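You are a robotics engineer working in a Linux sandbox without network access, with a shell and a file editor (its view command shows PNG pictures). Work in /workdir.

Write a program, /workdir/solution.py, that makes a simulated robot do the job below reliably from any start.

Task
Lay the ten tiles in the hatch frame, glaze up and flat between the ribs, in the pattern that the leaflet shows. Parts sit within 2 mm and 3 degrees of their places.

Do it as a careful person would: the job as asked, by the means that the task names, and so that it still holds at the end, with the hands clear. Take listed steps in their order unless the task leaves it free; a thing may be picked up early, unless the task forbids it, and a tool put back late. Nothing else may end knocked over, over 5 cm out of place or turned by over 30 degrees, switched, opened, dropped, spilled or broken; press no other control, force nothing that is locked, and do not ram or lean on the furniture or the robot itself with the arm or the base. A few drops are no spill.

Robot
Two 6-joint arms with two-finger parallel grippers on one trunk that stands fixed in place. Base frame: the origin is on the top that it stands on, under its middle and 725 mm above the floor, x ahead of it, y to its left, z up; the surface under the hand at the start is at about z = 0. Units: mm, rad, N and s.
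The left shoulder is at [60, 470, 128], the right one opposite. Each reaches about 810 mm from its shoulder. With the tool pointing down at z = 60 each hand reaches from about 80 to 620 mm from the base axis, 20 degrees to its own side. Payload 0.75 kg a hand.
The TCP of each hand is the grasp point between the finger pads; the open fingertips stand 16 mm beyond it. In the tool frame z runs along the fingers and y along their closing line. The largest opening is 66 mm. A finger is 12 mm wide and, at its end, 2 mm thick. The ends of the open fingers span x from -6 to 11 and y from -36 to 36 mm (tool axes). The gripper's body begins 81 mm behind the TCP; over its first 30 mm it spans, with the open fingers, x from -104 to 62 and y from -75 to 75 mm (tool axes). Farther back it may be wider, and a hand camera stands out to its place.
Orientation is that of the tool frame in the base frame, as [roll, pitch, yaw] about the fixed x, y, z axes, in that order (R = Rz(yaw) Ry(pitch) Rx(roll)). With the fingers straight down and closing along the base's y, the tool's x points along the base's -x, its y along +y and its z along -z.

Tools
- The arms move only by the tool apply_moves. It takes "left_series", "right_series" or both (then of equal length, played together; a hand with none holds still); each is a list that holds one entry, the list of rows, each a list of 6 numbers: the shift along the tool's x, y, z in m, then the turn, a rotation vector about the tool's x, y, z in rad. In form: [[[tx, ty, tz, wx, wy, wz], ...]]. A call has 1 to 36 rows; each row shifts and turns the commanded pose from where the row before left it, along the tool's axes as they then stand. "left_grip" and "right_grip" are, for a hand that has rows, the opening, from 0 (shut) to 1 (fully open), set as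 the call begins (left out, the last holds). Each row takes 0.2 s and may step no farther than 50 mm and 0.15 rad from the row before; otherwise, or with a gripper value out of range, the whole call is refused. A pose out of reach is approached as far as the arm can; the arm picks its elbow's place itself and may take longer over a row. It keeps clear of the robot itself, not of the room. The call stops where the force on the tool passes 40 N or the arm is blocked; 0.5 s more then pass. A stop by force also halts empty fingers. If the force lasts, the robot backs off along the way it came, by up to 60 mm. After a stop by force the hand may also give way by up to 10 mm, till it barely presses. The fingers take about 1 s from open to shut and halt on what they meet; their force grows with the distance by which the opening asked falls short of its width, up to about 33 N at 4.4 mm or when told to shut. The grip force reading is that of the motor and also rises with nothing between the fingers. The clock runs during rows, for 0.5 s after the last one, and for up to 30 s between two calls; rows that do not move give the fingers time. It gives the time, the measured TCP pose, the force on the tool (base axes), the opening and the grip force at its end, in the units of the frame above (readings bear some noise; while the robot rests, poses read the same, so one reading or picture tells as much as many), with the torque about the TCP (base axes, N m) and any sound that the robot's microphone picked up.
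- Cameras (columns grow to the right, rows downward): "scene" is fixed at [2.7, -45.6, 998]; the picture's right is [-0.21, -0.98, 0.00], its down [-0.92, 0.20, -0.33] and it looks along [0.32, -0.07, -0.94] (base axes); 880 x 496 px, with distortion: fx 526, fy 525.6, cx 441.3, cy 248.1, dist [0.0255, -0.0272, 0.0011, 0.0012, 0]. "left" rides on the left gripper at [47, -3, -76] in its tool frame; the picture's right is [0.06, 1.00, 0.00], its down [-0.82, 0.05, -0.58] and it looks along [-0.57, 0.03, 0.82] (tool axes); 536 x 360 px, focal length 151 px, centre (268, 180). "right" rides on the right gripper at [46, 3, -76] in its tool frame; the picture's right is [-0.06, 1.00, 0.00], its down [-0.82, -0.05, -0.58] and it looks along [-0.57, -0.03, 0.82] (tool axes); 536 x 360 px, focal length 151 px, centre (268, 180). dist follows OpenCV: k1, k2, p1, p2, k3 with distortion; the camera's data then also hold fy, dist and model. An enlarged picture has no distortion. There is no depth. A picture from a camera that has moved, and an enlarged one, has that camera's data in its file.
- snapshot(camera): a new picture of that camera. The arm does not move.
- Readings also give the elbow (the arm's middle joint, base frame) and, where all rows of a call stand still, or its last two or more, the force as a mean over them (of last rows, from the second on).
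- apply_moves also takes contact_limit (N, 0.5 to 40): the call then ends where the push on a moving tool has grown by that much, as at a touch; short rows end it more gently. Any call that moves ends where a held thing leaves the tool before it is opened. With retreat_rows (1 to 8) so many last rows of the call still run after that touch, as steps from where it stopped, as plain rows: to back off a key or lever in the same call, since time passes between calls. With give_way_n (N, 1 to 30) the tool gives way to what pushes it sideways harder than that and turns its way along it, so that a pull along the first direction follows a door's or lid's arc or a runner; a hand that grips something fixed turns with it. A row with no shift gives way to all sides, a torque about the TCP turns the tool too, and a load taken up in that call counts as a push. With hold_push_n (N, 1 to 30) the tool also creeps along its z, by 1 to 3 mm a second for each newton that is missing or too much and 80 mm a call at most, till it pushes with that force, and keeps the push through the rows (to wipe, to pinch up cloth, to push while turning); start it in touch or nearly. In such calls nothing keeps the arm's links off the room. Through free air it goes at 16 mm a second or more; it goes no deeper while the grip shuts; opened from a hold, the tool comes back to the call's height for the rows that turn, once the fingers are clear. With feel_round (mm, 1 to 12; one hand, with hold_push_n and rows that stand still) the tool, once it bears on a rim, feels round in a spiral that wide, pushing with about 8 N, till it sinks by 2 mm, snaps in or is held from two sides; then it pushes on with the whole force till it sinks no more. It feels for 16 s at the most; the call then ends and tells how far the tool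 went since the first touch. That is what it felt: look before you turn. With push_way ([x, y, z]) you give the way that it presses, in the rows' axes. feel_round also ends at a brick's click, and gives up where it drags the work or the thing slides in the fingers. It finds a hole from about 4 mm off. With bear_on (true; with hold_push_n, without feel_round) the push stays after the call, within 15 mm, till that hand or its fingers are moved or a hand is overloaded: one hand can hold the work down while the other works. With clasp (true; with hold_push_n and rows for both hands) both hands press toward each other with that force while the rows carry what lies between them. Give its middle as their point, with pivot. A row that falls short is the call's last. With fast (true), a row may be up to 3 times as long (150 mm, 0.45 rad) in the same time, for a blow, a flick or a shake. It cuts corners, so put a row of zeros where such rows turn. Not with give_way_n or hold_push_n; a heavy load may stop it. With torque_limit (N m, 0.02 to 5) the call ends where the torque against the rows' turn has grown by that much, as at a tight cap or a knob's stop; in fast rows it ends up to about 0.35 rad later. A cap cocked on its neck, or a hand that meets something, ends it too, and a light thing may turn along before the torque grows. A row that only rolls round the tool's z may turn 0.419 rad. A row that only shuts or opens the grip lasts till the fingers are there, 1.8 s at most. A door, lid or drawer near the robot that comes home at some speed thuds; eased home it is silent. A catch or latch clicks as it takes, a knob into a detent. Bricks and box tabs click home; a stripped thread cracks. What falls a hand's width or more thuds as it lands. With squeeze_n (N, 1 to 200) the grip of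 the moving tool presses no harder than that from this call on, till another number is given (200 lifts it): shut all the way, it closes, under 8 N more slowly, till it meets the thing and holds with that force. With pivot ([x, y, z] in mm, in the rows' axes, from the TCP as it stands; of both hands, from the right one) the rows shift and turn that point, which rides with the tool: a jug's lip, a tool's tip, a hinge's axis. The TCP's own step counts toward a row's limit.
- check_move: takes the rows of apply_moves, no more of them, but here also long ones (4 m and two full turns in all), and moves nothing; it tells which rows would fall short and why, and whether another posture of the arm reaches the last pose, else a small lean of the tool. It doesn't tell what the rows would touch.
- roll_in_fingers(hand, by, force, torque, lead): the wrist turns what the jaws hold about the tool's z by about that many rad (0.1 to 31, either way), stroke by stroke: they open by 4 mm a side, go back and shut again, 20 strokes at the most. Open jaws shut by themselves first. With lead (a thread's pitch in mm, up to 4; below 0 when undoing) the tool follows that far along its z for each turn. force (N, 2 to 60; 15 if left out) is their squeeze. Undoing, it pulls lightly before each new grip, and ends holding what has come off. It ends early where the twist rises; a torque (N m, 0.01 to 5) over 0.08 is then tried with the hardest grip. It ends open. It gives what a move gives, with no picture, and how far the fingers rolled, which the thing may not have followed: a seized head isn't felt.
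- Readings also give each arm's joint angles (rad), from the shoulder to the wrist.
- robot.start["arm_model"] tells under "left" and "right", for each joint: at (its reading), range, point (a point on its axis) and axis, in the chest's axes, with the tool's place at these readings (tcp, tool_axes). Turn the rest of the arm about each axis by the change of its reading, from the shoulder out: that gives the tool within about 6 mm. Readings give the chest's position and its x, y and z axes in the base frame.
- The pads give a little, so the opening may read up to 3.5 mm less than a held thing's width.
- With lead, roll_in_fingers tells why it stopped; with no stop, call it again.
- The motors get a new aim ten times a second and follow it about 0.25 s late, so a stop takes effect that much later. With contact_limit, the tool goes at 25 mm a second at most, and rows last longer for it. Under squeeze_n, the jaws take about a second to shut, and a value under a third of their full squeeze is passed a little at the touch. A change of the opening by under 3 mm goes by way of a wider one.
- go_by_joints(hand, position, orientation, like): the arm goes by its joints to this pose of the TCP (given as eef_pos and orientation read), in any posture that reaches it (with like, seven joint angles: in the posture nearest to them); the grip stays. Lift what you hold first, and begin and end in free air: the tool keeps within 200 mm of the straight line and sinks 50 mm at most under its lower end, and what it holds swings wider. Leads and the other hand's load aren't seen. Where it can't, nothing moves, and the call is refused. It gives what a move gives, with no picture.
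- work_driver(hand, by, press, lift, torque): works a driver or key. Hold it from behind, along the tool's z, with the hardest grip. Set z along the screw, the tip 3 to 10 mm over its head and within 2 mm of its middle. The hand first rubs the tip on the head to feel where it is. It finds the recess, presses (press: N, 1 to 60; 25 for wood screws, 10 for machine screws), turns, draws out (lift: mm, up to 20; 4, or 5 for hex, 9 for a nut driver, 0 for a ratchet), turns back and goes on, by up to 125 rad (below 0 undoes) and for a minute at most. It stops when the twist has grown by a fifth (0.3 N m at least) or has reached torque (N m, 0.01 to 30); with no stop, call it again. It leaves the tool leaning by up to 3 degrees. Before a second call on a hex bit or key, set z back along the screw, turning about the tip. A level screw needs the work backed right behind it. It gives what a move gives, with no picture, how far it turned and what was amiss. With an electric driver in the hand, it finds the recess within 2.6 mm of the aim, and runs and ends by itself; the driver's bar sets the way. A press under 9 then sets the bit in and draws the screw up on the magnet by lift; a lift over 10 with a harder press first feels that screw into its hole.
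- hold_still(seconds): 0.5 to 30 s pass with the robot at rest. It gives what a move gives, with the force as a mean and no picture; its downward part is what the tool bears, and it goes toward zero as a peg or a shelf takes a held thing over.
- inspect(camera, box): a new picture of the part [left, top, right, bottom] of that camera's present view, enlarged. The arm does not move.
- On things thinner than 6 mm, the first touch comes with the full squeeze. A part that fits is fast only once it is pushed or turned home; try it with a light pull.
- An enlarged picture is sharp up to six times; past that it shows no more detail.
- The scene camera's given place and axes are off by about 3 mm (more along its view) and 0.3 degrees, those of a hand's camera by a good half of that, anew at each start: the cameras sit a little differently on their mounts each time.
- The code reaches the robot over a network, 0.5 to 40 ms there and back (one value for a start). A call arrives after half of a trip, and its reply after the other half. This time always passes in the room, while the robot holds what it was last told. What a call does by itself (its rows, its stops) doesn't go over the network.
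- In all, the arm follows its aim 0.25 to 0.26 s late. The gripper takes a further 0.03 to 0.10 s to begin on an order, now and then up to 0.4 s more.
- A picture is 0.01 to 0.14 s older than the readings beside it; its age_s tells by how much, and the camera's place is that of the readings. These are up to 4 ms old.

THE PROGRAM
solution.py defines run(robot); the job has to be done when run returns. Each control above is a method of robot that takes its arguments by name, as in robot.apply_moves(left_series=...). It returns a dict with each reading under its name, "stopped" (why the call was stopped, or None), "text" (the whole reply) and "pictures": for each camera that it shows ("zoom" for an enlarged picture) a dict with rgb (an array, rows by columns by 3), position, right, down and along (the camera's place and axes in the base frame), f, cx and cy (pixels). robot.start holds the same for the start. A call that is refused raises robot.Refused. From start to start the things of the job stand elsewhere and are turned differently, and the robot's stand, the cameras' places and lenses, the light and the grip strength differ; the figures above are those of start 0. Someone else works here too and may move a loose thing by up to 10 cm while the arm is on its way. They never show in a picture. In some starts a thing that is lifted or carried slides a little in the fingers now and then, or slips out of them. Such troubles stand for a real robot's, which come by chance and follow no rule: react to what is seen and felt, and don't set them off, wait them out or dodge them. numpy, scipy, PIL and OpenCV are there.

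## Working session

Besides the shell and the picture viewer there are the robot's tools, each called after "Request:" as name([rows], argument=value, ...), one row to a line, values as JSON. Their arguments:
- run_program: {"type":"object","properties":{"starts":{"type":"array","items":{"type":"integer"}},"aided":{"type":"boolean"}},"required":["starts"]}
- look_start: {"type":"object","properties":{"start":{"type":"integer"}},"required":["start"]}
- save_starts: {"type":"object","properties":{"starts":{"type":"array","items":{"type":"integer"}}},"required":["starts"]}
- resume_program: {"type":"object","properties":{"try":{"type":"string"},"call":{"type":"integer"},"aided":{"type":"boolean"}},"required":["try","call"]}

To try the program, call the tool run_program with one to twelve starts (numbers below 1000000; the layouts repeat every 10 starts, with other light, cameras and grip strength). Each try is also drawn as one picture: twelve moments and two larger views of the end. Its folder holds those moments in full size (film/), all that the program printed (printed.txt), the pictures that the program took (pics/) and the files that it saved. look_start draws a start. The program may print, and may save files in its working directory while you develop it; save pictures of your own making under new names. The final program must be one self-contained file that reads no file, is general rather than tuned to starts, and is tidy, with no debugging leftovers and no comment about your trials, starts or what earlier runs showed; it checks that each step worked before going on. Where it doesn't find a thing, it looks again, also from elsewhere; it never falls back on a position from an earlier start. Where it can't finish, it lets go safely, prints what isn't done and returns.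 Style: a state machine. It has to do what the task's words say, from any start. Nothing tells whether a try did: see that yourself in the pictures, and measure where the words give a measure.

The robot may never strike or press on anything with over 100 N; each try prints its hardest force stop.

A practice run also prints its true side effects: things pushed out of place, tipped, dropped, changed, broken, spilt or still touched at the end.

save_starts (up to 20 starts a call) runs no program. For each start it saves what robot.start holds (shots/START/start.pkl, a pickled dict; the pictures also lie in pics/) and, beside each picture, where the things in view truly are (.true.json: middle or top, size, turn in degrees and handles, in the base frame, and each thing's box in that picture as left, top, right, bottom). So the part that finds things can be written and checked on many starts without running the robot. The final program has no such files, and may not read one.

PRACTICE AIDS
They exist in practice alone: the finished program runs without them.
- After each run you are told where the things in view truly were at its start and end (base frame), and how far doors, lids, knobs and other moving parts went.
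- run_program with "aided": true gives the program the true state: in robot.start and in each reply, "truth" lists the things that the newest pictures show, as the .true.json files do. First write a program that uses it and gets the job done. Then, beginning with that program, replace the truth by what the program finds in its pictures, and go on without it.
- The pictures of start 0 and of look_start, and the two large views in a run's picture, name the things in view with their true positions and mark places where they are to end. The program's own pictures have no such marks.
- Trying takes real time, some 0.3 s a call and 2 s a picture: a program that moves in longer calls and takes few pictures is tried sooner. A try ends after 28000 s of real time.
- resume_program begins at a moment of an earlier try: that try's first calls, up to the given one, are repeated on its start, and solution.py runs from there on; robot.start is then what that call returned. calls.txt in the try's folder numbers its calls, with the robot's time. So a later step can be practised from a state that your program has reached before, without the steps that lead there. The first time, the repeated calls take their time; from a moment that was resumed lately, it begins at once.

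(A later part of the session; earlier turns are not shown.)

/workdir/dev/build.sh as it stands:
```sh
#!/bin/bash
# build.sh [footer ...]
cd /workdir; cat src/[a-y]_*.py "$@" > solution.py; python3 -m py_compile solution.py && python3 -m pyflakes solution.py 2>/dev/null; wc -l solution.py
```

```bash
cd /workdir; sed -n 280,330p src/f_job.py; cat src/e_plan.py
```

```text
    # ---- states

    def survey(self):
        """Both hands stand back for the scene camera; what it misses, the hands look for."""
        world = self.world
        for arm in sorted(self.arms, key=lambda arm: apart(arm.hand(), arm.shoulder)):
            arm.find_fingers()
            self.park(arm)
        plans, before = [self.scene_plan()], world.frame
        world.frame, world.loose = plans[0].frame(), []
        world.notice(plans[0], 1.0, trusted=True)

        def found(plan):
            plans.append(plan)
            world.frame = plan.frame() if world.frame is None else world.frame
            world.notice(plan, 1.7, trusted=False)
            return world.complete()

        if not world.complete():
            self.search(found)
        world.frame = before if world.frame is None else world.frame
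        if world.frame is None:
            return self.finish
        for colour, plan in product(GLAZES, plans):
            if sum(tile.colour.startswith(colour) for tile in world.loose) < world.lacking(colour):
                world.loose += world.guess(plan, colour)[:1]
        return self.calibrate

    def calibrate(self):
        """Each hand takes a close look at the frame once, which shows how its readings are off."""
        for arm in sorted(self.arms, key=lambda arm: -apart(arm.shoulder, self.world.frame)):
            if arm not in self.calibrated:
                self.take_turn(arm)
                arm.travel(vantage(arm, self.world.frame, 110))
                self.sight_frame(arm.look(), spread_of(6, 0.1, 0.001, 0.025))
                self.calibrated.add(arm)
        return self.choose

    def choose(self):
        """Takes the next slot in the leaflet's order, and picks arm, tile and grip for it."""
        if self.unchecked:
            return self.revisit
        waiting = [slot for slot in SLOTS if slot not in self.world.laid and self.attempts[slot] < ATTEMPTS]
        if not waiting:
            return self.review
        self.slot = waiting[0]
        self.attempts[self.slot] += 1
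        best = self.world.best_pick(self.arms, self.slot)
        if best is None:
            self.attempts[self.slot] += 3
            return self.survey


# ---------------------------------------------------------------- what lies where, and how to take it

DEPTH = 5.0  # how far the fingertips reach down a tile's side
# In the hand's axes: the gripper's outline, and the points that must keep BASE_RADIUS from the arm's base.
BODY = [(x, side * y, 97) for x, y in ((-104, 35), (-25, 75), (25, 75), (75, 25)) for side in (-1, 1)]
BULK = [(20, 75, 97), (20, -75, 97), (-28, 75, 97), (-28, -75, 97), (38, 0, 140), (-57, 0, 140)]
BASE_RADIUS = 120.0
RELAY_COST = 4.5  # of setting a tile down for a new grip or for the other arm
TURNING_LEAN = 0.55  # of the hand that takes a tile to turn it over

Tile = namedtuple("Tile", "colour place")
# The hand's pose in the tile's axes, the tile's width between the fingers, and whether it is to be turned over.
Grip = namedtuple("Grip", "hand width turning", defaults=[False])


def alike(colour, place):
    """The poses in which a tile looks the same as at `place`."""
    square = SIZES[colour][0] == SIZES[colour][1]
    return [place @ flat(0, 0, k * QUARTER) for k in range(0, 4, 1 if square else 2)]


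def grips(colour):
    for k in range(4):
        length, width = np.roll(SIZES[colour], k)
        hand = flat(0, 0, k * QUARTER, THICK - DEPTH)
        if width < OPEN:
            for pitch in (0, 0.14, -0.14, 0.3, -0.3, 0.45, -0.45):
                yield Grip(hand @ twist((0, 0, 0, 0, pitch, 0)), width)
        if 30 < width < OPEN and colour not in GLAZES:
            yield Grip(hand @ twist((min(9, 0.35 * length) - length / 2, 0, -0.5, 0, -TURNING_LEAN, 0)), width, True)


def pitch_of(grip):
    return np.arccos(min(1, grip.hand[2, 2]))


def upended(tile, grip):
    """Rolls a tile over the edge that is farthest from the fingers, as far as the hand can lean.
    Gives the tile's pose then, that edge (x points away from the fingers) and the tile's height."""
    height = sum(SIZES[tile.colour]) - grip.width
    edge = tile.place @ flat(0, 0, yaw_of(grip.hand)) @ pose((height / 2, 0, 0))
    roll = TURNING_LEAN + (0.93 if height < 30 else 1.15)
    return edge @ twist((0, 0, 0, 0, roll, 0)) @ inverse(edge) @ tile.place, level(edge), height


def footprint(colour, place, margin=0.0):
    return carry(place, along(outline(np.array(SIZES[colour]) / 2 + margin), 8)[0])


def fingertips(hand, gap):
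    return carry(hand, [(x, side * (gap / 2 + 1.5), 0) for x in (-6, 0, 6) for side in (-1, 1)])


def strain(arm, hand):
    """How awkward a pose of the hand is: by the arm's stretch, and by how near the gripper's body
    comes to the leaflet at the back, the arm's own base and the trunk."""
    q = arm.joints(hand)
    if q is None or abs(q[5]) > arm.chain.limits[5, 1] - 0.25:
        return np.inf
    read = arm.chain.forward(q)[0]
    body, bulk = carry(hand, [*BODY, WRIST])[:, :2], carry(read, BULK)[:, :2]
    excess = [(np.linalg.norm(carry(hand, WRIST) - arm.shoulder[:3, 3]) - 540) / 22,
              (BASE_RADIUS + 6 - np.linalg.norm(bulk - arm.shoulder[:2, 3], axis=1).min()) / 2,
              (body[:, 0].max() - 470) / 35,
              (150 - np.linalg.norm(body - arm.shoulder[:2, 3], axis=1).min()) / 25,
              (100 - np.linalg.norm(body, axis=1).min()) / 20,
              (14 - trunk_room(hand, read)) / 3]
    return (np.maximum(excess, 0) ** 2).sum() + 0.08 * q[5] ** 2


class World:
    """Where the frame and the tiles are believed to be."""

    def __init__(self, bases):
        self.feet = [(TRUNK, 55), *((base, 112) for base in bases)]  # the robot's own, each with its radius
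        self.frame = None
        self.loose = []  # tiles, in the base frame
        self.laid = {}  # for each filled slot, the tile's pose in the frame
        self.fallen = []  # where tiles fell or were pushed, so that they may lie any way up
        self.misleading = []  # tiles that were not there on a closer look
        self.failed_grips = []  # the arm and its hand's pose for each pick that came to nothing

    def laid_tiles(self):
        return [Tile(slot.colour, place) for slot, place in self.laid.items()]

    def lacking(self, colour):
        return sum(slot.colour == colour for slot in SLOTS if slot not in self.laid)

    def complete(self):
        return self.frame is not None and len(self.loose) + len(self.laid) >= len(SLOTS)

    def forget(self, tile):
        self.loose = [other for other in self.loose if other is not tile]

    def is_laid(self, tile):
        return self.frame is not None and any(
            colour == tile.colour and apart(self.frame @ place, tile.place) < 22
            for colour, place in self.laid_tiles())

    def others(self, tile):
        """All tiles but one, loose or laid, in the base frame."""
        return ([other for other in self.loose if other is not tile]
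                + [Tile(colour, self.frame @ place) for colour, place in self.laid_tiles()])

    def is_astray(self, tile):
        """Whether a loose tile lies on the frame or on another tile."""
        return tile.place[2, 3] > 6 or (np.abs((inverse(self.frame) @ tile.place)[:2, 3]) < OUTER).all()

    def blocks(self, tile, slot):
        points = footprint(tile.colour, inverse(self.frame @ slot_pose(slot)) @ tile.place, -3)
        return self.is_astray(tile) and (np.abs(points[:, :2]) < np.array(SIZES[slot.colour]) / 2).all(1).any()

    def doubts(self, tile):
        """How often such a tile was looked for there in vain."""
        return sum(colour == tile.colour and apart(place, tile.place) < 20 for colour, place in self.misleading)

    def notice(self, plan, slack, trusted):
        """Takes up the loose tiles of a plan; a trusted one overrules what was known."""
        loose = [tile for tile in self.loose if tile.colour not in GLAZES]
        for colour in GLAZES:
            seen = [Tile(colour, place) for place in plan.tiles(colour, slack)]
            seen = sorted((tile for tile in seen if not self.is_laid(tile)), key=self.doubts)
            known = [tile for tile in self.loose if tile.colour == colour]
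            first, second = (seen, known) if trusted else (known, seen)
            for tile in first:
                second.sort(key=lambda other: -apart(other.place, tile.place))
                if second and apart(second[-1].place, tile.place) < (30 if trusted else 70):
                    second.pop()
            loose += (first + second)[:self.lacking(colour)]
        self.loose = loose

    def from_fall(self, tile):
        """The distance of a tile from the nearest place where one of its kind fell."""
        return min((apart(place, tile.place) for colour, place in self.fallen
                    if glaze_name(colour) == glaze_name(tile.colour)), default=np.inf)

    def may_be_upset(self, tile):
        return self.from_fall(tile) < 150

    def guess(self, plan, colour):
        """Tiles that a plan may show besides those known, short of those that misled before."""
        glaze, known = glaze_name(colour), self.others(None)
        tiles = [Tile(glaze, place) for place in plan.guesses(glaze, known)]
        upset = [Tile(glaze + " back", place) for place in plan.guesses(glaze + " back", known)]
        upset += [Tile(glaze, place @ flat(0, 0, QUARTER)) for place, _ in plan.standing(glaze)]
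        tiles += [tile for tile in upset if self.may_be_upset(tile)]
        tiles = [tile for tile in tiles if all(apart(tile.place, foot) > radius for foot, radius in self.feet)]
        return sorted((tile for tile in tiles if self.doubts(tile) < 2),
                      key=lambda tile: self.doubts(tile) + min(self.from_fall(tile) / 100, 2.5))

    def room(self, points, without=None):
        """For each point, the distance to the nearest thing that stands higher than it."""
        boxes = [(place, np.array(SIZES[colour]) / 2, place[2, 3] + THICK) for colour, place in self.others(without)]
        boxes += [(self.frame, OUTER, RIDGE), (self.frame @ pose((0, OUTER[1], 0)), (25, 18), RIDGE)]
        room = np.full(points.shape[:-1], np.inf)
        for place, half, top in boxes:
            beyond = np.maximum(np.abs(carry(inverse(place), points)[..., :2]) - half, 0)
            room = np.minimum(room, np.where(points[..., 2] < top, np.linalg.norm(beyond, axis=-1), np.inf))
        return room

    def finger_room(self, tile, grip):
        return self.room(fingertips(tile.place @ grip.hand, grip.width), tile).min()

    def pick_cost(self, arm, tile, grip):
        hand, crowding = tile.place @ grip.hand, max(0, 14 - self.finger_room(tile, grip)) / 2.5
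        failures = sum(failed is arm and apart(tried, hand) < 25 and tried[:3, 0] @ hand[:3, 0] > 0.97
                       for failed, tried in self.failed_grips)
        lean = self.turning_cost(arm, tile, grip) if grip.turning else 45 * pitch_of(grip)
        return strain(arm, arm.leaning(raised(hand, 12))) + crowding ** 2 + lean + 6 * failures

    def turning_cost(self, arm, tile, grip):
        """Of standing a tile on end where it lies; it needs room to fall, and the leaning gripper needs room too."""
        stood, edge, height = upended(tile, grip)
        hand, ahead = stood @ grip.hand, pose(edge[:3, 0] * (height + THICK)) @ tile.place
        room = self.room(np.vstack([footprint(tile.colour, ahead), carry(raised(hand, -12), BODY)]), tile).min()
        folded = min(apart(T @ grip.hand @ pose(WRIST), arm.shoulder) for T in (tile.place, stood))
        cramped = (max(0, 25 - room) / 4) ** 2 + (max(0, 260 - folded) / 25) ** 2
        return np.inf if self.is_astray(tile) else strain(arm, raised(hand, 30)) + cramped

    def beside_tiles(self, hand, width):
        """Whether the fingers, holding a tile in its slot, come down on a neighbour."""
        return self.room(fingertips(level(hand, RIM), width + 6)).min() < 2

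    def best_goal(self, arm, slot, grip):
        """The cost and the pose in the frame of the best way round to lay a tile so gripped."""
        options = []
        for goal in alike(slot.colour, slot_pose(slot)):
            hand = goal @ grip.hand
            outlook = np.abs(carry(hand, (60, 0, 0))[:2]) - INNER
            cost = (strain(arm, raised(self.frame @ hand, 20)) + max(0, outlook.max() + 20) / 25
                    + self.beside_tiles(self.frame @ hand, grip.width))
            options.append((cost, goal))
        return min(options, key=lambda option: option[0])

    def best_pick(self, arms, slot):
        """The arm, tile and grip that best fill or clear a slot, and whether that arm lays the tile."""
        tiles = [tile for tile in self.loose if tile.colour not in GLAZES or self.blocks(tile, slot)]
        tiles = tiles or [tile for tile in self.loose if tile.colour == slot.colour]
        laying = {arm: [self.best_goal(arm, slot, grip)[0] for grip in grips(slot.colour)] for arm in arms}
        least, best, relay = np.inf, None, RELAY_COST + min(map(min, laying.values()))
        for arm, tile in product(arms, tiles):
            for k, grip in enumerate(grips(tile.colour)):
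                direct = laying[arm][k] if tile.colour == slot.colour and pitch_of(grip) < 0.2 else np.inf
                cost = (self.pick_cost(arm, tile, grip) + min(direct, relay) + 8 * self.doubts(tile)
                        - 80 * self.is_astray(tile) - 12 * grip.turning)
                if cost < least:
                    least, best = cost, (arm, tile, grip, direct <= relay)
        return best

    def free_place(self, arm, taker, colour, grip):
        """A free place on the table where `arm` can set a tile down and `taker` can pick it up."""
        ring = footprint(colour, np.eye(4))
        places = [flat(x, y, yaw) for x in range(130, 440, 15) for y in range(-240, 241, 15)
                  for yaw in np.arange(6) * np.pi / 6]
        places = [place for place in places if max(apart(place, a.shoulder) for a in (arm, taker)) < 590]
        room = self.room(np.array([carry(place, ring) for place in places])).min(1)
        crowding = (np.maximum(0, 40 - room) / 9) ** 2
        rough = [max(0, max(apart(place, a.shoulder) for a in (arm, taker)) - 500) / 25
                 + max(0, 190 - place[0, 3]) / 30 for place in places] + crowding
        least, best = np.inf, None
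        for k in np.argsort(rough)[:25]:
            taking = min(self.pick_cost(taker, Tile(colour, places[k]), option)
                         for option in grips(colour) if option.turning or colour in GLAZES and pitch_of(option) < 0.1)
            for place in alike(colour, places[k]):
                cost = crowding[k] + taking + strain(arm, raised(place @ grip.hand, 20))
                if cost < least and room[k] > 8:
                    least, best = cost, place
        return best
```

```bash
cd /workdir; cat src/d_arm.py
```

```text
# ---------------------------------------------------------------- the arms

JOINTS = [0, 1, 3, 4, 5, 6]  # of the seven angles that are read, these move
OPEN = 66.0
WRIST = (0, 0, 216)  # in the hand's axes
REACH = 601.0  # of the wrist from the shoulder, with the elbow still a little bent
EASY_REACH = 580.0
NEAREST = 195.0  # to its own base that a hand travels
TRUNK = np.eye(4)
# In the hand's axes: points of gripper and wrist, and how far each must keep from the trunk's axis.
GUARDS = np.array([(x, side * y, z, distance) for side in (-1, 1) for x, y, z, distance in (
    (-2, 39, 42, 73), (-3, 55, 108, 57), (53, 5, 131, 32), (-95, 5, 171, 35), (-49, 13, 252, 45), (73, 9, 269, 10))])
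TRAVEL = 45.0  # height of the fingertips on the way
CLOSE_VIEW = [103, 0, 433, 222]  # the part of a hand's picture that shows the work
TIP_VIEW = [198, 110, 338, 204]


def trunk_room(*hands):
    return min((np.linalg.norm(carry(hand, GUARDS[:, :3])[:, :2], axis=1) - GUARDS[:, 3]).min() for hand in hands)


def kept_off(target, post, distance):
    """The pose, shifted straight away from a post as far as it takes to keep a distance."""
    outward = np.r_[target[:2, 3] - post[:2, 3], 0]
    return pose(outward * max(0, distance / np.linalg.norm(outward) - 1)) @ target


class Chain:
    """An arm's geometry as the robot gives it, from the joints to the hand."""

    def __init__(self, start, name):
        model, chest = start["arm_model"][name], np.array(start["chest position"], float)
        self.at = np.array(model["at"])[JOINTS]
        self.points = np.array(model["point"])[JOINTS] + chest
        self.axes = np.array(model["axis"], float)[JOINTS]
        self.axes /= np.linalg.norm(self.axes, axis=1)[:, None]
        self.limits = np.array(model["range"])[JOINTS]
        u, _, vt = np.linalg.svd(np.array(model["tool_axes"]).T)
        self.hand = pose(np.array(model["tcp"]) + chest, u @ vt) @ HAND

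    def forward(self, q):
        """The hand's pose, and where each joint's axis lies and points."""
        T, points, axes = np.eye(4), [], []
        for point, axis, R in zip(self.points, self.axes, turn(self.axes * (q - self.at)[:, None])):
            points.append(carry(T, point))
            axes.append(T[:3, :3] @ axis)
            T = T @ pose(point - R @ point, R)
        return T @ self.hand, np.array(points), np.array(axes)

    def jacobian(self, q, point=None):
        """Shift of a point that rides with the hand, and the hand's turn, for each joint."""
        T, points, axes = self.forward(q)
        point = T[:3, 3] if point is None else point
        return T, np.vstack([np.cross(axes, point - points).T, axes.T])

    def solve(self, target, q):
        """The joint angles near q for a pose of the hand; None if there are none."""
        weights = np.array([1, 1, 1, 300, 300, 300])
        for _ in range(40):
            T, J = self.jacobian(q)
            error = weights * np.r_[target[:3, 3] - T[:3, 3], turn_of(target[:3, :3] @ T[:3, :3].T)]
            if np.abs(error).max() < 0.005:
                return q
            J *= weights[:, None]
            step = np.linalg.solve(J.T @ J + 4 * np.eye(6), J.T @ error)
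            q = q + step * min(1, 0.5 / np.abs(step).max())
        return None

    def posture(self, target, q):
        """Joint angles for any pose of the hand that points about downward, or None."""
        def bearing(T):
            return np.arctan2(*(T[:2, 3] - self.points[0, :2])[::-1])

        if np.linalg.norm(carry(target, WRIST) - self.points[1]) > REACH:
            return None
        now, q = self.forward(q)[0], q.copy()
        swing = wrapped(bearing(target) - bearing(now))
        q[0] += np.sign(self.axes[0, 2]) * swing
        q[5] += np.sign(self.axes[5, 2]) * (yaw_of(target) - yaw_of(now) - swing)
        q = self.solve(target, q)
        return None if q is None else wrapped(q)

    def load(self, q):
        """A measure of the torque that the arm's weight puts on each joint."""
        T, points, axes = self.forward(q)
        masses = [((points[1] + points[2]) / 2, 2), ((points[2] + points[4]) / 2, 3),
                  (0.65 * points[4] + 0.35 * T[:3, 3], 6)]
        return np.array([sum(np.cross(UP, at - points[j]) @ axes[j] for at, reach in masses if j < reach)
                         for j in range(6)]) / 1000


class Calibration:
    """How the true joint angles differ from those read: an offset each and a bend under load.
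    A Kalman filter learns both from the things that the hand's camera sees on the table."""

    def __init__(self, chain):
        self.chain = chain
        self.state = np.zeros(12)
        self.spread = np.diag(np.r_[0.02, 0.02, 0.03, 0.04, 0.05, 0.04, 0, 0.02, 0.04, 0.05, 0.05, 0] ** 2)

    def true(self, q):
        return q + self.state[:6] + self.state[6:] * self.chain.load(q)

    def read(self, true):
        q = true - self.state[:6]
        for _ in range(2):
            q = q + true - self.true(q)
        return q

    def hand(self, q):
        return self.chain.forward(self.true(q))[0]

    def effect(self, q, place):
        """How a thing seen at `place` seems to move, in its own axes, with each state."""
        J = np.kron(np.eye(2), place[:3, :3].T) @ self.chain.jacobian(self.true(q), place[:3, 3])[1]
        return np.hstack([J, J * self.chain.load(q)])

    def doubt(self, q, place):
        J = self.effect(q, place)
        return J @ self.spread @ J.T + spread_of(1.0, 0.8, 0.008, 0.008)

    def learn(self, q, in_hand, place, spread):
        """A thing that lies at `place` was seen at `in_hand`, both together within `spread`."""
        self.spread = self.spread + np.diag(np.r_[np.full(6, 0.001), np.zeros(6)] ** 2)
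        before, noise = self.state, spread + spread_of(0.7, 0.5, 0.005, 0.005)
        for _ in range(2):
            seen = self.hand(q) @ in_hand
            J = self.effect(q, seen)
            error = twist_of(inverse(seen) @ place) + J @ (self.state - before)
            S = J @ self.spread @ J.T + noise
            S = S + noise * max(0, error @ np.linalg.solve(S, error) / 8 - 1)
            gain = self.spread @ J.T @ np.linalg.inv(S)
            self.state = before + gain @ error
        self.spread = self.spread - gain @ J @ self.spread


class Friction:
    """How far each joint comes to rest from its command. A Kalman filter learns it move by move.

    Its state is, in groups of six: the error of the commanded pose as it is kept here; each joint's
    sag under load; its dead band; the band's growth with load; its overshoot after a long way;
    and a remainder that holds only nearby."""

    NOISE = np.radians([0.1, 0.18, 0.25, 0.1, 0.14, 0.14])
    NEARBY = np.radians(0.15)

    def __init__(self, chain):
        self.chain, self.pivot = chain, None
        self.state = np.radians([[0] * 6, [0, 1.45, 0.9, 0, 0, 0], [0.16, 0.57, 0.55, 0.13, 0.15, 0.12],
                                 [0, 0.66, 0, 0, 0, 0], [0, 0.07, 0.15, 0, 0, 0], [0] * 6]).ravel()
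        self.spread = np.diag(np.radians([[0] * 6, [0, 0.2, 0.5, 0, 0, 0], [0.04, 0.15, 0.1, 0.04, 0.04, 0.04],
                                          [0, 0.2, 0, 0, 0, 0], [0.05, 0.1, 0.1, 0.05, 0.05, 0.05],
                                          [0.15] * 6]).ravel() ** 2)

    def terms(self, q, change):
        load, way = self.chain.load(q), np.clip(change / np.radians(0.02), -1, 1)
        parts = (load, -way, -way * np.abs(load), np.tanh(change / 0.1), np.ones(6))
        return np.hstack([np.diag(part) for part in parts])

    def command(self, q, change=np.zeros(6)):
        """The command that ends a change of the joints at q; without a change, that keeps them there."""
        return q - self.terms(q, change) @ self.state[6:]

    def doubt_command(self, hand, shift):
        self.pivot = hand[:3, 3]
        self.spread[:6], self.spread[:, :6] = 0, 0
        self.spread[:6, :6] = spread_of(shift, shift, 0.003 * shift, 0.003 * shift)

    def learn(self, start, q, end):
        """A move from `start` to q ended at `end`. Gives the correction of the commanded pose."""
        change, miss = q - start, end - q
        kept = np.r_[np.ones(30), np.full(6, np.exp(-np.abs(change).max() / 0.7 - 0.03))]
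        self.state = self.state * kept
        self.spread = self.spread * np.outer(kept, kept) + np.diag(1 - kept ** 2) * self.NEARBY ** 2
        moved = (end - start) * np.sign(change) > np.radians(0.03)
        used = (np.abs(change) > np.radians(0.02)) & (moved | (miss * change < 0))
        H = np.hstack([np.linalg.pinv(self.chain.jacobian(q, self.pivot)[1]), self.terms(q, change)])[used]
        S = H @ self.spread @ H.T + np.diag(self.NOISE[used] ** 2)
        S += np.diag(np.maximum(0, miss[used] ** 2 / 6 - np.diag(S)))
        gain = self.spread @ H.T @ np.linalg.inv(S)
        self.state, self.spread = self.state + gain @ miss[used], self.spread - gain @ H @ self.spread
        correction = pose(self.pivot) @ twist(self.state[:6]) @ pose(-self.pivot)
        self.state[:6] = 0
        return correction


class Halted(Exception):
    """The robot ended a move early."""


class Arm:
    """Moves one hand to poses in the base frame, and takes its pictures.

    The joints stick: each trails its command by a band of friction. A move therefore aims that
    far past its end and then relaxes to the middle of the band, where the joint stays put."""

    def __init__(self, robot, name):
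        self.robot, self.name = robot, name
        self.chain = Chain(robot.start, name)
        self.calibration, self.friction = Calibration(self.chain), Friction(self.chain)
        self.shoulder = pose(self.chain.points[1])
        self.note(robot.start)
        self.command = self.chain.forward(self.friction.command(self.q))[0]
        self.friction.doubt_command(self.command, 3.0)
        self.lens = Picture(robot.start["pictures"][name])
        self.mount = inverse(self.hand()) @ self.lens.place
        self.knows_fingers = False

    def note(self, reply):
        tool = pose(reply[self.name + "_eef_pos"],
                    Rotation.from_euler("xyz", reply[self.name + "_orientation"]).as_matrix())
        rough = np.array(reply[self.name + "_joint angles"])[JOINTS]
        exact = self.chain.solve(tool @ HAND, rough)
        self.q = rough if exact is None else exact
        self.gap = reply[self.name + "_finger_gap"]

    def hand(self):
        return self.calibration.hand(self.q)

    def camera(self):
        return self.hand() @ self.mount

    def look(self, box=CLOSE_VIEW):
        if box is None:
            picture = Picture(self.robot.snapshot(camera=self.name)["pictures"][self.name])
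        else:
            picture = Picture(self.robot.inspect(camera=self.name, box=box)["pictures"]["zoom"])
        hide_fingers(picture, self.mount, self.gap)
        return picture

    def look_toward(self, point, points):
        """A close view that lies as far toward a point as it can while it still holds some others."""
        wanted, *kept = self.lens.project(inverse(self.camera()), [point, *points])[:, 0]
        width = CLOSE_VIEW[2] - CLOSE_VIEW[0]
        left = np.clip(wanted - width / 2, max(kept) + 12 - width, min(kept) - 12)
        left = int(np.clip(left, 0, self.lens.rgb.shape[1] - width))
        return self.look([left, CLOSE_VIEW[1], left + width, CLOSE_VIEW[3]])

    def find_fingers(self):
        """Measures where the camera truly sits, from the open fingertips in its picture."""
        if self.knows_fingers or self.gap < OPEN - 2:
            return
        picture = self.look(TIP_VIEW)
        picture.hidden[:] = False
        fit = fit_fingers(picture, self.mount, OPEN)
        if sound(fit, 0.88, 30):
            self.mount, self.knows_fingers = inverse(fit.pose), True

    def joints(self, target, margin=0.03):
        """The readings at which the hand is at `target`, or None if it can't get there."""
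        true = self.chain.posture(target, self.calibration.true(self.q))
        if true is None:
            return None
        q = self.calibration.read(true)
        inside = (q > self.chain.limits[:, 0] + margin) & (q < self.chain.limits[:, 1] - margin)
        return q if inside.all() else None

    def play(self, poses, opening=None):
        """Commands the hand, as the readings know it, through some poses."""
        rows = []
        for target in poses:
            step = twist_of(inverse(self.command @ inverse(HAND)) @ target @ inverse(HAND))
            count = int(max(np.linalg.norm(step[:3]) / 49, np.linalg.norm(step[3:]) / 0.148)) + 1
            for k in range(count):
                shift = turn(-step[3:] * k / count) @ step[:3] / count
                rows.append([*map(float, shift / 1000), *map(float, step[3:] / count)])
            self.command = target
        grip = {} if opening is None else {self.name + "_grip": float(np.clip(opening / OPEN, 0, 1))}
        for part in np.array_split(np.array(rows), (len(rows) + 35) // 36):
            reply = self.robot.apply_moves(**{self.name + "_series": [part.tolist()]}, **grip)
            self.note(reply)
            if reply["stopped"] or "out of reach" in reply["text"]:
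                self.halt(reply["stopped"] or "a pose was out of reach")

    def halt(self, reason):
        """After a move that was cut short, the robot counts its rows from where the hand is."""
        self.command = self.chain.forward(self.q)[0]
        self.friction.doubt_command(self.command, 7.0)
        raise Halted(reason)

    def grip(self, opening):
        self.play([self.command] * (2 + int(abs(opening - self.gap) / 12)), opening)

    def way_to(self, q, speed):
        """Commands that lead to the readings q in a straight line that keeps off the arm's base and the trunk."""
        change = q - self.q
        ends = [self.chain.forward(k)[0] for k in (self.q, q)]
        length = np.linalg.norm(ends[1][:3, 3] - ends[0][:3, 3])
        count = int(max(length / speed, np.abs(change).max() / 0.55) * 1.25 / 0.2) + 1
        poses = []
        for share in np.sin(np.arange(1, count + 1) / count * np.pi / 2) ** 1.5:
            between = self.q + share * change
            point = pose(ends[0][:3, 3] + share * (ends[1][:3, 3] - ends[0][:3, 3]))
            for post, berth in ((self.shoulder, 250), (TRUNK, 230)):
                point = kept_off(point, post, min(berth, *(apart(end, post) for end in ends)))
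            aim = self.chain.forward(self.friction.command(between, change))[0]
            aim[:3, 3] += point[:3, 3] - self.chain.forward(between)[0][:3, 3]
            poses.append(aim)
        return poses + poses[-1:]

    def drive(self, q, speed=170.0, opening=None, touching=False):
        start = self.q
        self.play(self.way_to(q, speed) + [self.chain.forward(self.friction.command(q))[0]], opening)
        if np.linalg.norm((self.chain.forward(self.q)[0] - self.chain.forward(q)[0])[:3, 3]) > 28:
            self.friction = Friction(self.chain)
            self.halt("the hand ended far from its aim")
        if not touching:
            self.command = self.friction.learn(start, q, self.q) @ self.command

    def aim(self, target):
        q = self.joints(target)
        if q is None:
            raise Halted("out of reach")
        return q

    def go(self, target, speed=170.0, opening=None, touching=False):
        self.drive(self.aim(target), speed, opening, touching)

    def rub(self, target, strokes):
        """Presses on the way to `target` and swings the wrist, which draws the fingertips about."""
        q = self.aim(target)
        pressing = self.friction.command(q, q - self.q)
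        J = self.chain.jacobian(self.calibration.true(q))[1][:2, 3:5]
        swings = [np.r_[0, 0, 0, np.linalg.solve(J, stroke), 0] for stroke in strokes]
        self.play(self.way_to(q, 20) + [self.chain.forward(pressing + swing)[0] for swing in swings])

    def error(self, target):
        hand = self.hand()
        return np.r_[target[:3, 3] - hand[:3, 3], turn_of(target[:3, :3] @ hand[:3, :3].T)]

    def is_at(self, target, shift, height, tilt, yaw):
        return (np.abs(self.error(target)) < [shift, shift, height, tilt, tilt, yaw]).all()

    def settle(self, target, shift, height, tilt=0.015, yaw=0.005, tries=8):
        """Corrects toward the given bounds of `target`; False if something holds the hand up.
        The wrist has the least friction, so the big joints move only where they must."""
        bounds = np.array([shift, shift, height, tilt, tilt, yaw])
        friction, first = copy(self.friction), self.error(target) / bounds
        for moves in range(tries):
            error = self.error(target) / bounds
            if np.abs(error).max() < 1:
                break
            if moves >= 2 and first[2] < -1 and error[2] < min(-1, 0.75 * first[2]):
                self.friction = friction
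                return False
            J = self.chain.jacobian(self.calibration.true(self.q))[1] / bounds[:, None]
            weights = np.array([5, 5, 2, 1, 1, 5])
            for big in ([], [0], [1], [2], [0, 1], [0, 2], [1, 2], [0, 1, 2]):
                moving, change = big + [3, 4, 5], np.zeros(6)
                change[moving] = np.linalg.lstsq(weights[:, None] * J[:, moving], weights * error, None)[0]
                if np.abs(error - J @ change).max() < 0.8:
                    break
            self.drive(self.q + np.clip(change, -0.1, 0.1), 40)
        return True

    def rise(self, height, leeway=4.0):
        """Lifts the fingertips to a height, drawing in where the arm is too short for that."""
        hand = self.hand()
        if hand[2, 3] < height - leeway:
            self.go(self.within_reach(raised(hand, height - hand[2, 3])), 120)

    def within_reach(self, target):
        target = target.copy()
        wrist = carry(target, WRIST) - self.shoulder[:3, 3]
        allowed = np.sqrt((REACH - 3) ** 2 - wrist[2] ** 2)
        target[:2, 3] -= wrist[:2] * max(0, 1 - allowed / np.linalg.norm(wrist[:2]))
        return target

    def in_the_open(self, target):
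        """The nearest pose in reach at which the hand can turn without meeting its own base or the trunk."""
        berth = 150 * (1 + np.hypot(*target[:2, 2]))
        for _ in range(4):
            target = self.within_reach(kept_off(kept_off(target, self.shoulder, NEAREST), TRUNK, berth))
        return target

    def off_trunk(self, target):
        """The nearest pose that clears the trunk, both truly and as the robot reckons."""
        q = self.joints(target)
        read = np.eye(4) if q is None else inverse(target) @ self.chain.forward(q)[0]
        while trunk_room(target, target @ read) < 6:
            target = kept_off(target, TRUNK, apart(target, TRUNK) + 3)
        return self.within_reach(target)

    def leaning(self, target):
        """The pose, leant a little about the fingertips where that spares the arm a full stretch."""
        wrist = carry(target, WRIST) - self.shoulder[:3, 3]
        angle = np.clip((np.linalg.norm(wrist) - EASY_REACH) / WRIST[2], 0, 0.07)
        axis = np.cross(wrist, UP) / np.linalg.norm(wrist[:2])
        return pose(target[:3, 3], turn(angle * axis) @ target[:3, :3])

    def travel(self, target, opening=None):
        """Goes to `target` over everything that lies on the table."""
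        unsure = 2.5 * np.sqrt(self.calibration.doubt(self.q, flat(*target[:2, 3], 0))[2, 2])
        clear = TRAVEL + unsure
        if apart(self.hand(), target) > 25:
            self.rise(clear, 8)
        if apart(self.hand(), self.in_the_open(self.hand())) > 10:
            self.go(self.in_the_open(self.hand()), 120)
        target = kept_off(self.within_reach(raised(target, max(0, clear - target[2, 3]))), self.shoulder, NEAREST)
        self.go(self.in_the_open(target), opening=opening)
        if apart(self.off_trunk(target), self.in_the_open(target)) > 8:
            self.go(self.off_trunk(target), 80)
```

```bash
cd /workdir; cat dev/exp_trunk.py dev/foot.py dev/story.py dev/verify020.py; dev/build.sh dev/foot.py dev/exp_trunk.py
```

```text
# ======== development: puts tiles by the trunk on purpose
TODO=set(SLOTS); RNG=np.random.default_rng(int(time.time())); SP={'near':False}
_choose=Job.choose
def choose(self):
    r=_choose(self)
    if r.__name__=='approach' and self.slot in TODO: self.direct=False
    return r
choose.__name__='choose'; Job.choose=choose
_free=World.free_place
def free_place(w,arm,taker,colour,grip):
    slot=NOW['job'].slot
    if slot in TODO:
        TODO.discard(slot); found=[]
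        for k in range(60):
            b,yaw=RNG.uniform(-1,1),RNG.uniform(-np.pi,np.pi)
            for r in range(60,150,3):
                P=flat(r*np.cos(b),r*np.sin(b),yaw); q=arm.joints(P@grip.hand); F=footprint(colour,P)
                if q is None or abs(q[5])>arm.chain.limits[5,1]-.3: break
                if trunk_room(P@grip.hand,arm.chain.forward(q)[0])>8 and np.linalg.norm(F[:,:2],axis=1).min()>55:
                    if w.room(F).min()>12: found.append((r,P))
                    break
            if len(found)>=4: break
        if found:
            r,P=min(found,key=lambda f:f[0]); say('SPOIL',r); SP['near']=True; return P
    return _free(w,arm,taker,colour,grip)
World.free_place=free_place
_down=Job.set_down
def set_down(self):
    r=_down(self)
    if SP['near'] and r.__name__=='choose' and RNG.random()<.6:
        self.update_tile(kept_off(self.tile.place,TRUNK,apart(self.tile.place,TRUNK)+RNG.uniform(40,90))@flat(0,0,RNG.uniform(-.5,.5)))
    SP['near']=False
    return r
set_down.__name__='set_down'; Job.set_down=set_down

# ======== development logging
import pickle,time,traceback
np.set_printoptions(precision=1, suppress=True, linewidth=200)
FITS=[]; DRIVES=[]; NOW={'call':0,'clock':0,'truth':None,'job':None,'state':''}; OUT=open('log.txt','w'); DEG=np.r_[1,1,1,57.3,57.3,57.3]
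def say(*a): print('%4d %5.0f'%(NOW['call'],NOW['clock']),*a,file=OUT,flush=True)
class Proxy:
    def __init__(s,r): s.r=r; s.start=r.start; s.Refused=r.Refused
    def __getattr__(s,n):
        f=getattr(s.r,n)
        def g(**k):
            NOW['call']+=1; r=f(**k); NOW['clock']=r.get('clock',NOW['clock'])
            for h in('left','right'): NOW['force_'+h]=r.get(h+'_force',NOW.get('force_'+h))
            if r.get('truth'): NOW['truth']=r['truth']
            for p in r.get('pictures',{}).values(): p['call']=NOW['call']
            if r.get('stopped'): say('  STOPPED',r['stopped'])
            for l in r.get('text','').split('\n'):
                if 'sound' in l or 'heard' in l or 'short' in l: say('  TEXT',l[:300])
            return r
        return g
_pi=Picture.__init__
def pi(s,d): _pi(s,d); s.call=d.get('call',0)
Picture.__init__=pi
def wrapfit(name):
    f=globals()[name]
    def g(picture,*a):
        r=f(picture,*a); start=a[1] if name=='fit_tile' else a[0] if name=='fit_frame' else inverse(a[0])
        FITS.append(dict(name=name,call=picture.call,state=NOW['state'],hidden=np.packbits(picture.hidden),args=[[tuple(t) for t in x] if isinstance(x,list) else x for x in a],fit=tuple(r),slot=SLOTS.index(NOW['job'].slot) if NOW['job'].slot else -1,mount=NOW['job'].arm.mount,camera=NOW['job'].arm.camera(),truth=NOW['truth'],q=NOW['job'].arm.q,arm=NOW['job'].arm.name))
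        say('   ',name[4:],'%d/%d'%(r.agree,r.seen),'moved',twist_of(inverse(start)@r.pose)*DEG); return r
    globals()[name]=g
for n in ('fit_tile','fit_frame','fit_fingers'): wrapfit(n)
_offset=offset
def offset(c,p,g):
    r=_offset(c,p,g)
    if NOW['state']!='check': say('   offset %.2f %.1f %.1f'%r,twist_of(inverse(g)@p)*DEG)
    return r
_surprise=surprise
def surprise(T,E,S):
    r=_surprise(T,E,S)
    if r>10: say('   surprise %.1f'%r,twist_of(inverse(E)@T)*DEG,'sd',np.sqrt(np.diag(S))*DEG)
    return r
def true_tile(job):
    if not NOW['truth']: return ''
    T=NOW['truth']; T=T['things'] if isinstance(T,dict) else T
    F=[t for t in T if 'frame' in t['name']]; tiles=[t for t in T if 'tile' in t['name']]
    if not F or not tiles: return ''
    F=flat(*F[0]['centre'][:2],np.radians(F[0]['yaw']))@pose((0,-8.5,0))
    if F[:3,0]@job.world.frame[:3,0]<0: F=F@pose((0,8.5,0))@flat(0,0,np.pi)@pose((0,-8.5,0))
    G=F@slot_pose(job.slot); t=min(tiles,key=lambda t:apart(pose(t['centre']),G))
    return 'TRUE %s tilt %s z %s at %s'%(job.slot.colour,t['tilt'],t['foot_top_z'],carry(inverse(G),t['centre'])[:2])
_drive=Arm.drive
def drive(self,q,*a,**k):
    q0=self.q.copy(); tr=self.friction.state.copy(); _drive(self,q,*a,**k); DRIVES.append((NOW['call'],NOW['state'],self.name,q0,q,self.q.copy(),tr))
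    A,B,C=(self.chain.forward(x)[0] for x in (q,self.q,q0)); say('      drive',self.name[0],A[:3,3]-C[:3,3],'miss',B[:3,3]-A[:3,3],'at',self.hand()[:3,3],'gap',self.gap)
Arm.drive=drive
_rub=Arm.rub
def rub(self,target,strokes):
    _rub(self,target,strokes); say('      rubbed: hand-target',-self.error(target)[:3],'force',NOW.get('force_'+self.name))
Arm.rub=rub
_settle=Arm.settle
def settle(self,target,*a,**k):
    e=self.error(target); r=_settle(self,target,*a,**k); say('     settle' if r else '     BLOCKED',e*DEG,'->',self.error(target)*DEG); return r
Arm.settle=settle
_ml=Job.measure_laid
def measure_laid(self):
    r=_ml(self); say('   verdict %d %.1f %.1f %.1f'%(r[2],*_offset(self.slot.colour,r[0],self.goal))); return r
Job.measure_laid=measure_laid
def wrapstate(n):
    f=getattr(Job,n)
    def g(self):
        NOW['job']=self; NOW['state']=n; extra=''
        if n=='approach': extra='%s %s <%s> %s r=%.0f direct=%s width %s grip %s'%(self.slot,self.arm.name,self.tile.colour,self.tile.place[:3,3],apart(self.tile.place,self.arm.shoulder),self.direct,self.grip.width,twist_of(self.grip.hand)*DEG)
        if n in('carry_over','set_down','lay'): extra='hand in tile %s gap %.1f'%(twist_of(inverse(self.held))*DEG,self.arm.gap)
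        if n=='topple': extra='foot %s height %s'%(twist_of(self.standing[0])*DEG,self.standing[1])
        if n in('topple','approach','grasp') and NOW['truth']: extra+=' ODD %s'%[(t['name'][:6],t['centre'],t['yaw'],t['tilt']) for t in (NOW['truth']['things'] if isinstance(NOW['truth'],dict) else NOW['truth']) if t['tilt']>3 and 'tile' in t['name']]
        if n in('calibrate',): extra='loose %d frame %s'%(len(self.world.loose),twist_of(self.world.frame)*DEG)
        say(n.upper(),extra)
        try: r=f(self)
        except Halted: raise
        except Exception: say('EXCEPTION',traceback.format_exc()); print(traceback.format_exc()[-500:]); raise
        if n=='revisit': say('   REVISITED',self.slot.colour,self.slot.x,self.slot.y,self.arm.name)
        if n=='check': say('  ',true_tile(self),'rubs',self.rubs[self.slot],'->',r.__name__,'SEATED' if self.slot in self.seated else 'NO')
        return r
    g.__name__=n; setattr(Job,n,g)
for n in 'seek_tile survey calibrate choose approach grasp set_down carry_over seek_frame lay set_back check revisit recover review finish rub_in turn_over topple let_go'.split():
    if hasattr(Job,n): wrapstate(n)
def run(robot):
    t0=time.time()
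    try: Job(Proxy(robot)).run()
    except Exception: say(traceback.format_exc()); print(traceback.format_exc()[-600:])
    finally: pickle.dump((FITS,DRIVES),open('log.pkl','wb')); say('real %.0f cpu %.0f'%(time.time()-t0,time.process_time()))
import sys,re
# story.py run...: one short token per state, one line per slot
for run in sys.argv[1:]:
    L=open(f'/workdir/runs/{run}/log.txt').read().split('\n'); print('==',run,end=''); slot=None; ver='-'; looks=0
    for l in L:
        m=re.match(r' *(\d+) +(\d+) +(.*)',l)
        if not m:
            if l.strip(): print('\n',l[:200],end='')
            continue
        c,t,x=m.groups(); w=x.split()[0] if x.split() else ''
        if w=='APPROACH':
            s=re.search(r"colour='(\w+)', x=(-?\d+), y=(-?\d+), yaw=[\d.]+\) (\w)",x)
            if s.groups()[:3]!=slot: slot=s.groups()[:3]; print('\n%s %ss %s(%s,%s):'%(c,t,*slot),end='')
            print(' A%s%s%s'%(s[4],'^' if 'back>' in x else '',re.search(r'width (\d+)',x)[1] if slot[0] in('red','black') else ''),end='')
        elif w=='REVISITED': print(' %s%s'%(x.split()[1][:3],x.split()[4][0]),end='')
        elif w=='verdict': v=x.split(); ver=('' if v[1]=='2' else 'n'+v[1]+' ')+v[2]+'/'+v[4]
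        elif w=='CHECK':
            if looks: print('(%d)'%looks,end=''); looks=0
        elif w=='offset': looks+=1
        elif w=='BLOCKED': print(' blocked@'+c,end='')
        elif w in('TRUE','rubs'):
            m=re.search(r'tilt (\d+) z \[(-?\d+).0, (\d+)',x); print(' [%s%s%s]'%(ver,'' if not m or m.groups()==('0','8','18') else ' RIDE%s/%s'%(m[1],m[3]),'' if 'SEATED' in x else '?'),end='')
        elif w=='STOPPED': print(' STOP@%s:%s'%(c,'slip' if 'left the tool' in x else re.search(r'\d+ N',x)[0] if ' N' in x else x[20:70]),end='')
        elif w in('SET_DOWN','CARRY_OVER','LAY','SEEK_TILE','SEEK_FRAME','SURVEY','RECOVER','RUB_IN','GRASP','REVIEW','BIAS','SET_BACK','TURN_OVER','TOPPLE','SPOIL','LET_GO'):
            if looks: print('(%d)'%looks,end=''); looks=0
            if w=='REVIEW': print('\n%s %ss'%(c,t),end='')
            print(' '+{'SET_DOWN':'down','CARRY_OVER':'c','LAY':'lay','GRASP':'g','RUB_IN':'rub','BIAS':'*'}.get(w,w.lower()+'@'+c),end='')
        elif w=='real': print('\n',c,t,x)
import numpy as np
E={
100:[(295,-190,-89),(340,-241,-89),(234,-140,-88),(263,-269,-178),(311,-112,1),(286,-165,1),(287,-216,-89),(235,-204,1),(325,-164,-89),(236,-230,-179),(351,-162,-88)],
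101:[(279,-131,-94),(319,-187,-94),(223,-75,-94),(303,-55,-5),(239,-206,175),(273,-105,-5),(269,-157,-94),(218,-139,-5),(312,-107,86),(216,-165,175),(337,-110,85)],
102:[(314,-113,-101),(348,-171,-101),(265,-50,79),(345,-39,-11),(266,-183,169),(310,-86,-11),(301,-136,169),(252,-114,-11),(349,-93,79),(248,-139,169),(375,-97,79)],
103:[(288,-178,-110),(249,-108,70),(311,-241,-110),(331,-110,160),(229,-239,160),(288,-151,-20),(271,-199,-20),(226,-169,-20),(325,-164,-110),(218,-193,-20),(350,-172,70)],
104:[(356,75,-124),(363,8,-124),(336,152,-124),(284,30,-34),(415,129,-34),(364,101,-34),(335,59,146),(299,99,145),(285,76,146),(396,79,-124),(418,65,-124)],
105:[(305,-190,-94),(345,-245,-94),(248,-133,-94),(265,-265,176),(328,-113,-4),(298,-164,-4),(295,-215,-94),(243,-198,-4),(242,-224,-4),(337,-167,-94),(363,-168,86)],
106:[(329,67,-102),(360,7,78),(281,130,78),(279,-2,-12),(362,139,168),(326,94,-103),(315,43,167),(390,81,-102),(262,41,-12),(364,85,78),(267,67,-12)],
107:[(323,-73,-87),(369,-122,-87),(259,-24,93),(293,-152,3),(336,6,3),(313,-48,3),(316,-99,-177),(263,-90,3),(351,-46,-87),(265,-115,3),(378,-44,-87)],
108:[(350,-146,-98),(297,-87,82),(386,-203,82),(306,-219,-8),(378,-71,-7),(345,-120,-8),(338,-170,-98),(288,-150,-8),(383,-125,-97),(285,-177,173),(410,-128,82)],
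109:[(336,-118,-91),(378,-171,88),(277,-64,-91),(355,-40,-2),(299,-195,179),(328,-92,-2),(327,-144,178),(276,-129,178),(366,-92,-91),(274,-155,179),(393,-94,89)],
112:[(315,-111,-101),(348,-170,-101),(265,-49,79),(347,-38,-11),(266,-182,169),(311,-84,-11),(301,-135,169),(253,-112,-11),(349,-91,79),(249,-138,169),(375,-96,79)],
115:[(305,-189,-94),(345,-244,-94),(249,-133,-94),(265,-265,175),(328,-113,-4),(299,-163,-95),(295,-215,-94),(243,-198,-4),(242,-224,-4),(337,-165,-94),(363,-167,86)]}
S=[("yellow",26,0,0),("blue",-26,0,0),("black",-26,65,0),("red",-26,39,0),("red",39,-52,90),("black",13,-52,90),("teal",52,52,0),("teal",-52,-52,0),("cream",-78,26,90),("cream",78,-26,90)]
for s,e in E.items():
    a=np.radians(e[0][2]); R=np.array([[np.cos(a),-np.sin(a)],[np.sin(a),np.cos(a)]]); c=np.array(e[0][:2])-8.5*R[:,1]
    d=[];an=[];names=[];used=set()
    for t in e[1:]:
        p=R.T@(np.array(t[:2])-c); k=min(range(10),key=lambda k:np.hypot(*(p-S[k][1:3]))); used.add(k)
        per=90 if k<2 else 180
        d.append(np.hypot(*(p-S[k][1:3]))); an.append(abs((t[2]-e[0][2]-S[k][3]+per/2)%per-per/2)); names.append(S[k][0])
    print(s,len(used),'max off %.1f mm'%max(d),'max turn %.0f'%max(an),np.round(d,1),' '.join(names))
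2051 solution.py
```

Request:
run_program(starts=[2310,125,127,128], aided=true)

```text
start 2310: the program ran to its end; ended at 1638 s after 1010 calls; force stops 0; side effects: none; picture: runs/024_start2310/film.png
truly, at the start (base frame, mm): hatch frame middle [294.0, -190.0, 7.0], turned -88.0 degrees; long tile middle [260.0, -356.0, 5.0], turned 5.0 degrees; long tile middle [522.0, 86.0, 5.0], turned -60.0 degrees; long tile middle [469.0, -467.0, 5.0], turned -67.0 degrees; long tile middle [266.0, -13.0, 5.0], turned 25.0 degrees; square tile middle [211.0, -460.0, 5.0], turned -70.0 degrees; square tile middle [287.0, 184.0, 5.0], turned -63.0 degrees; narrow tile middle [351.0, 94.0, 5.0], turned -97.0 degrees; narrow tile middle [375.0, -346.0, 5.0], turned 15.0 degrees; narrow tile middle [181.0, 125.0, 5.0], turned 17.0 degrees; narrow tile middle [380.0, -445.0, 5.0], turned -12.0 degrees; leaflet middle [667.0, -254.0, 133.0], turned -86.0 degrees
truly, at the end (base frame, mm): hatch frame middle [294.0, -190.0, 7.0], turned -88.0 degrees; long tile middle [340.0, -240.0, 13.0], turned 92.0 degrees; long tile middle [231.0, -140.0, 13.0], turned -88.0 degrees; long tile middle [308.0, -112.0, 13.0], turned -178.0 degrees; long tile middle [104.0, -56.0, 5.0], turned 39.0 degrees; square tile middle [284.0, -165.0, 13.0], turned 2.0 degrees; square tile middle [286.0, -216.0, 13.0], turned 2.0 degrees; narrow tile middle [350.0, -163.0, 13.0], turned 92.0 degrees; narrow tile middle [235.0, -231.0, 13.0], turned -178.0 degrees; narrow tile middle [323.0, -163.0, 13.0], turned -88.0 degrees; narrow tile middle [81.0, -12.0, 5.0], turned -127.0 degrees
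grasp was interrupted: stopped in row 5 (right hand): the held thing left the tool; the commanded pose is now the measured one
carry_over was interrupted: stopped in row 15 (right hand): the held thing left the tool; the commanded pose is now the measured one
carry_over was interrupted: stopped in row 7 (right hand): the held thing left the tool; the commanded pose is now the measured one
Not done: no tile was seen seated for cream at (78, -26)

start 125: the program ran to its end; ended at 2835 s after 1263 calls; force stops 0; side effects: none; picture: runs/024_start125/film.png
truly, at the start (base frame, mm): hatch frame middle [305.0, -189.0, 7.0], turned -94.0 degrees; long tile middle [289.0, -378.0, 5.0], turned -5.0 degrees; long tile middle [423.0, 185.0, 5.0], turned -53.0 degrees; long tile middle [467.0, -527.0, 5.0], turned -90.0 degrees; long tile middle [314.0, 40.0, 5.0], turned 28.0 degrees; square tile middle [214.0, -488.0, 5.0], turned -49.0 degrees; square tile middle [291.0, 139.0, 5.0], turned -83.0 degrees; narrow tile middle [459.0, 70.0, 5.0], turned -105.0 degrees; narrow tile middle [489.0, -358.0, 5.0], turned 26.0 degrees; narrow tile middle [290.0, 257.0, 5.0], turned -26.0 degrees; narrow tile middle [283.0, -560.0, 5.0], turned -8.0 degrees; leaflet middle [659.0, -221.0, 133.0], turned -89.0 degrees
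truly, at the end (base frame, mm): hatch frame middle [305.0, -189.0, 7.0], turned -94.0 degrees; long tile middle [248.0, -133.0, 13.0], turned 86.0 degrees; long tile middle [344.0, -244.0, 13.0], turned 86.0 degrees; long tile middle [328.0, -113.0, 13.0], turned -4.0 degrees; long tile middle [265.0, -264.0, 13.0], turned -4.0 degrees; square tile middle [299.0, -163.0, 13.0], turned -4.0 degrees; square tile middle [295.0, -214.0, 13.0], turned 86.0 degrees; narrow tile middle [363.0, -167.0, 13.0], turned -94.0 degrees; narrow tile middle [337.0, -166.0, 13.0], turned 86.0 degrees; narrow tile middle [77.0, 32.0, 5.0], turned 15.0 degrees; narrow tile middle [60.0, 66.0, 5.0], turned 106.0 degrees
Not done: no tile was seen seated for red at (39, -52), black at (13, -52)

start 127: the program ran to its end; ended at 1204 s after 728 calls; force stops 0; side effects: none; picture: runs/024_start127/film.png
truly, at the start (base frame, mm): hatch frame middle [321.0, -71.0, 7.0], turned -87.0 degrees; long tile middle [296.0, -265.0, 5.0], turned 18.0 degrees; long tile middle [474.0, 254.0, 5.0], turned -105.0 degrees; long tile middle [448.0, -390.0, 5.0], turned -105.0 degrees; long tile middle [237.0, 136.0, 5.0], turned 7.0 degrees; square tile middle [255.0, -359.0, 5.0], turned -80.0 degrees; square tile middle [282.0, 220.0, 5.0], turned -99.0 degrees; narrow tile middle [370.0, 171.0, 5.0], turned -85.0 degrees; narrow tile middle [452.0, -236.0, 5.0], turned -17.0 degrees; narrow tile middle [185.0, 254.0, 5.0], turned -35.0 degrees; narrow tile middle [348.0, -392.0, 5.0], turned -23.0 degrees; leaflet middle [661.0, -113.0, 133.0], turned -96.0 degrees
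truly, at the end (base frame, mm): hatch frame middle [321.0, -71.0, 7.0], turned -87.0 degrees; long tile middle [257.0, -23.0, 13.0], turned -86.0 degrees; long tile middle [367.0, -120.0, 13.0], turned 94.0 degrees; long tile middle [334.0, 8.0, 13.0], turned -177.0 degrees; long tile middle [291.0, -151.0, 13.0], turned -177.0 degrees; square tile middle [311.0, -46.0, 13.0], turned 3.0 degrees; square tile middle [314.0, -98.0, 13.0], turned 3.0 degrees; narrow tile middle [376.0, -42.0, 13.0], turned -87.0 degrees; narrow tile middle [263.0, -113.0, 13.0], turned -177.0 degrees; narrow tile middle [349.0, -43.0, 13.0], turned -87.0 degrees; narrow tile middle [261.0, -87.0, 13.0], turned 3.0 degrees
All ten tiles are laid.

start 128: the program ran to its end; ended at 1176 s after 669 calls; force stops 0; side effects: none; picture: runs/024_start128/film.png
truly, at the start (base frame, mm): hatch frame middle [351.0, -144.0, 7.0], turned -98.0 degrees; long tile middle [162.0, -330.0, 5.0], turned -2.0 degrees; long tile middle [525.0, 144.0, 5.0], turned -101.0 degrees; long tile middle [488.0, -403.0, 5.0], turned -92.0 degrees; long tile middle [272.0, 32.0, 5.0], turned -1.0 degrees; square tile middle [266.0, -433.0, 5.0], turned -110.0 degrees; square tile middle [422.0, 185.0, 5.0], turned -119.0 degrees; narrow tile middle [460.0, 21.0, 5.0], turned -77.0 degrees; narrow tile middle [402.0, -398.0, 5.0], turned -27.0 degrees; narrow tile middle [281.0, 201.0, 5.0], turned 14.0 degrees; narrow tile middle [370.0, -515.0, 5.0], turned 25.0 degrees; leaflet middle [641.0, -235.0, 133.0], turned -92.0 degrees
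truly, at the end (base frame, mm): hatch frame middle [350.0, -145.0, 7.0], turned -97.0 degrees; long tile middle [387.0, -202.0, 13.0], turned -98.0 degrees; long tile middle [297.0, -86.0, 13.0], turned 83.0 degrees; long tile middle [378.0, -70.0, 13.0], turned 173.0 degrees; long tile middle [306.0, -218.0, 13.0], turned 173.0 degrees; square tile middle [345.0, -119.0, 13.0], turned -7.0 degrees; square tile middle [338.0, -169.0, 13.0], turned 82.0 degrees; narrow tile middle [289.0, -150.0, 13.0], turned -7.0 degrees; narrow tile middle [286.0, -175.0, 13.0], turned -7.0 degrees; narrow tile middle [384.0, -123.0, 13.0], turned -97.0 degrees; narrow tile middle [410.0, -126.0, 13.0], turned 83.0 degrees
Not done: no tile was seen seated for black at (13, -52)
```

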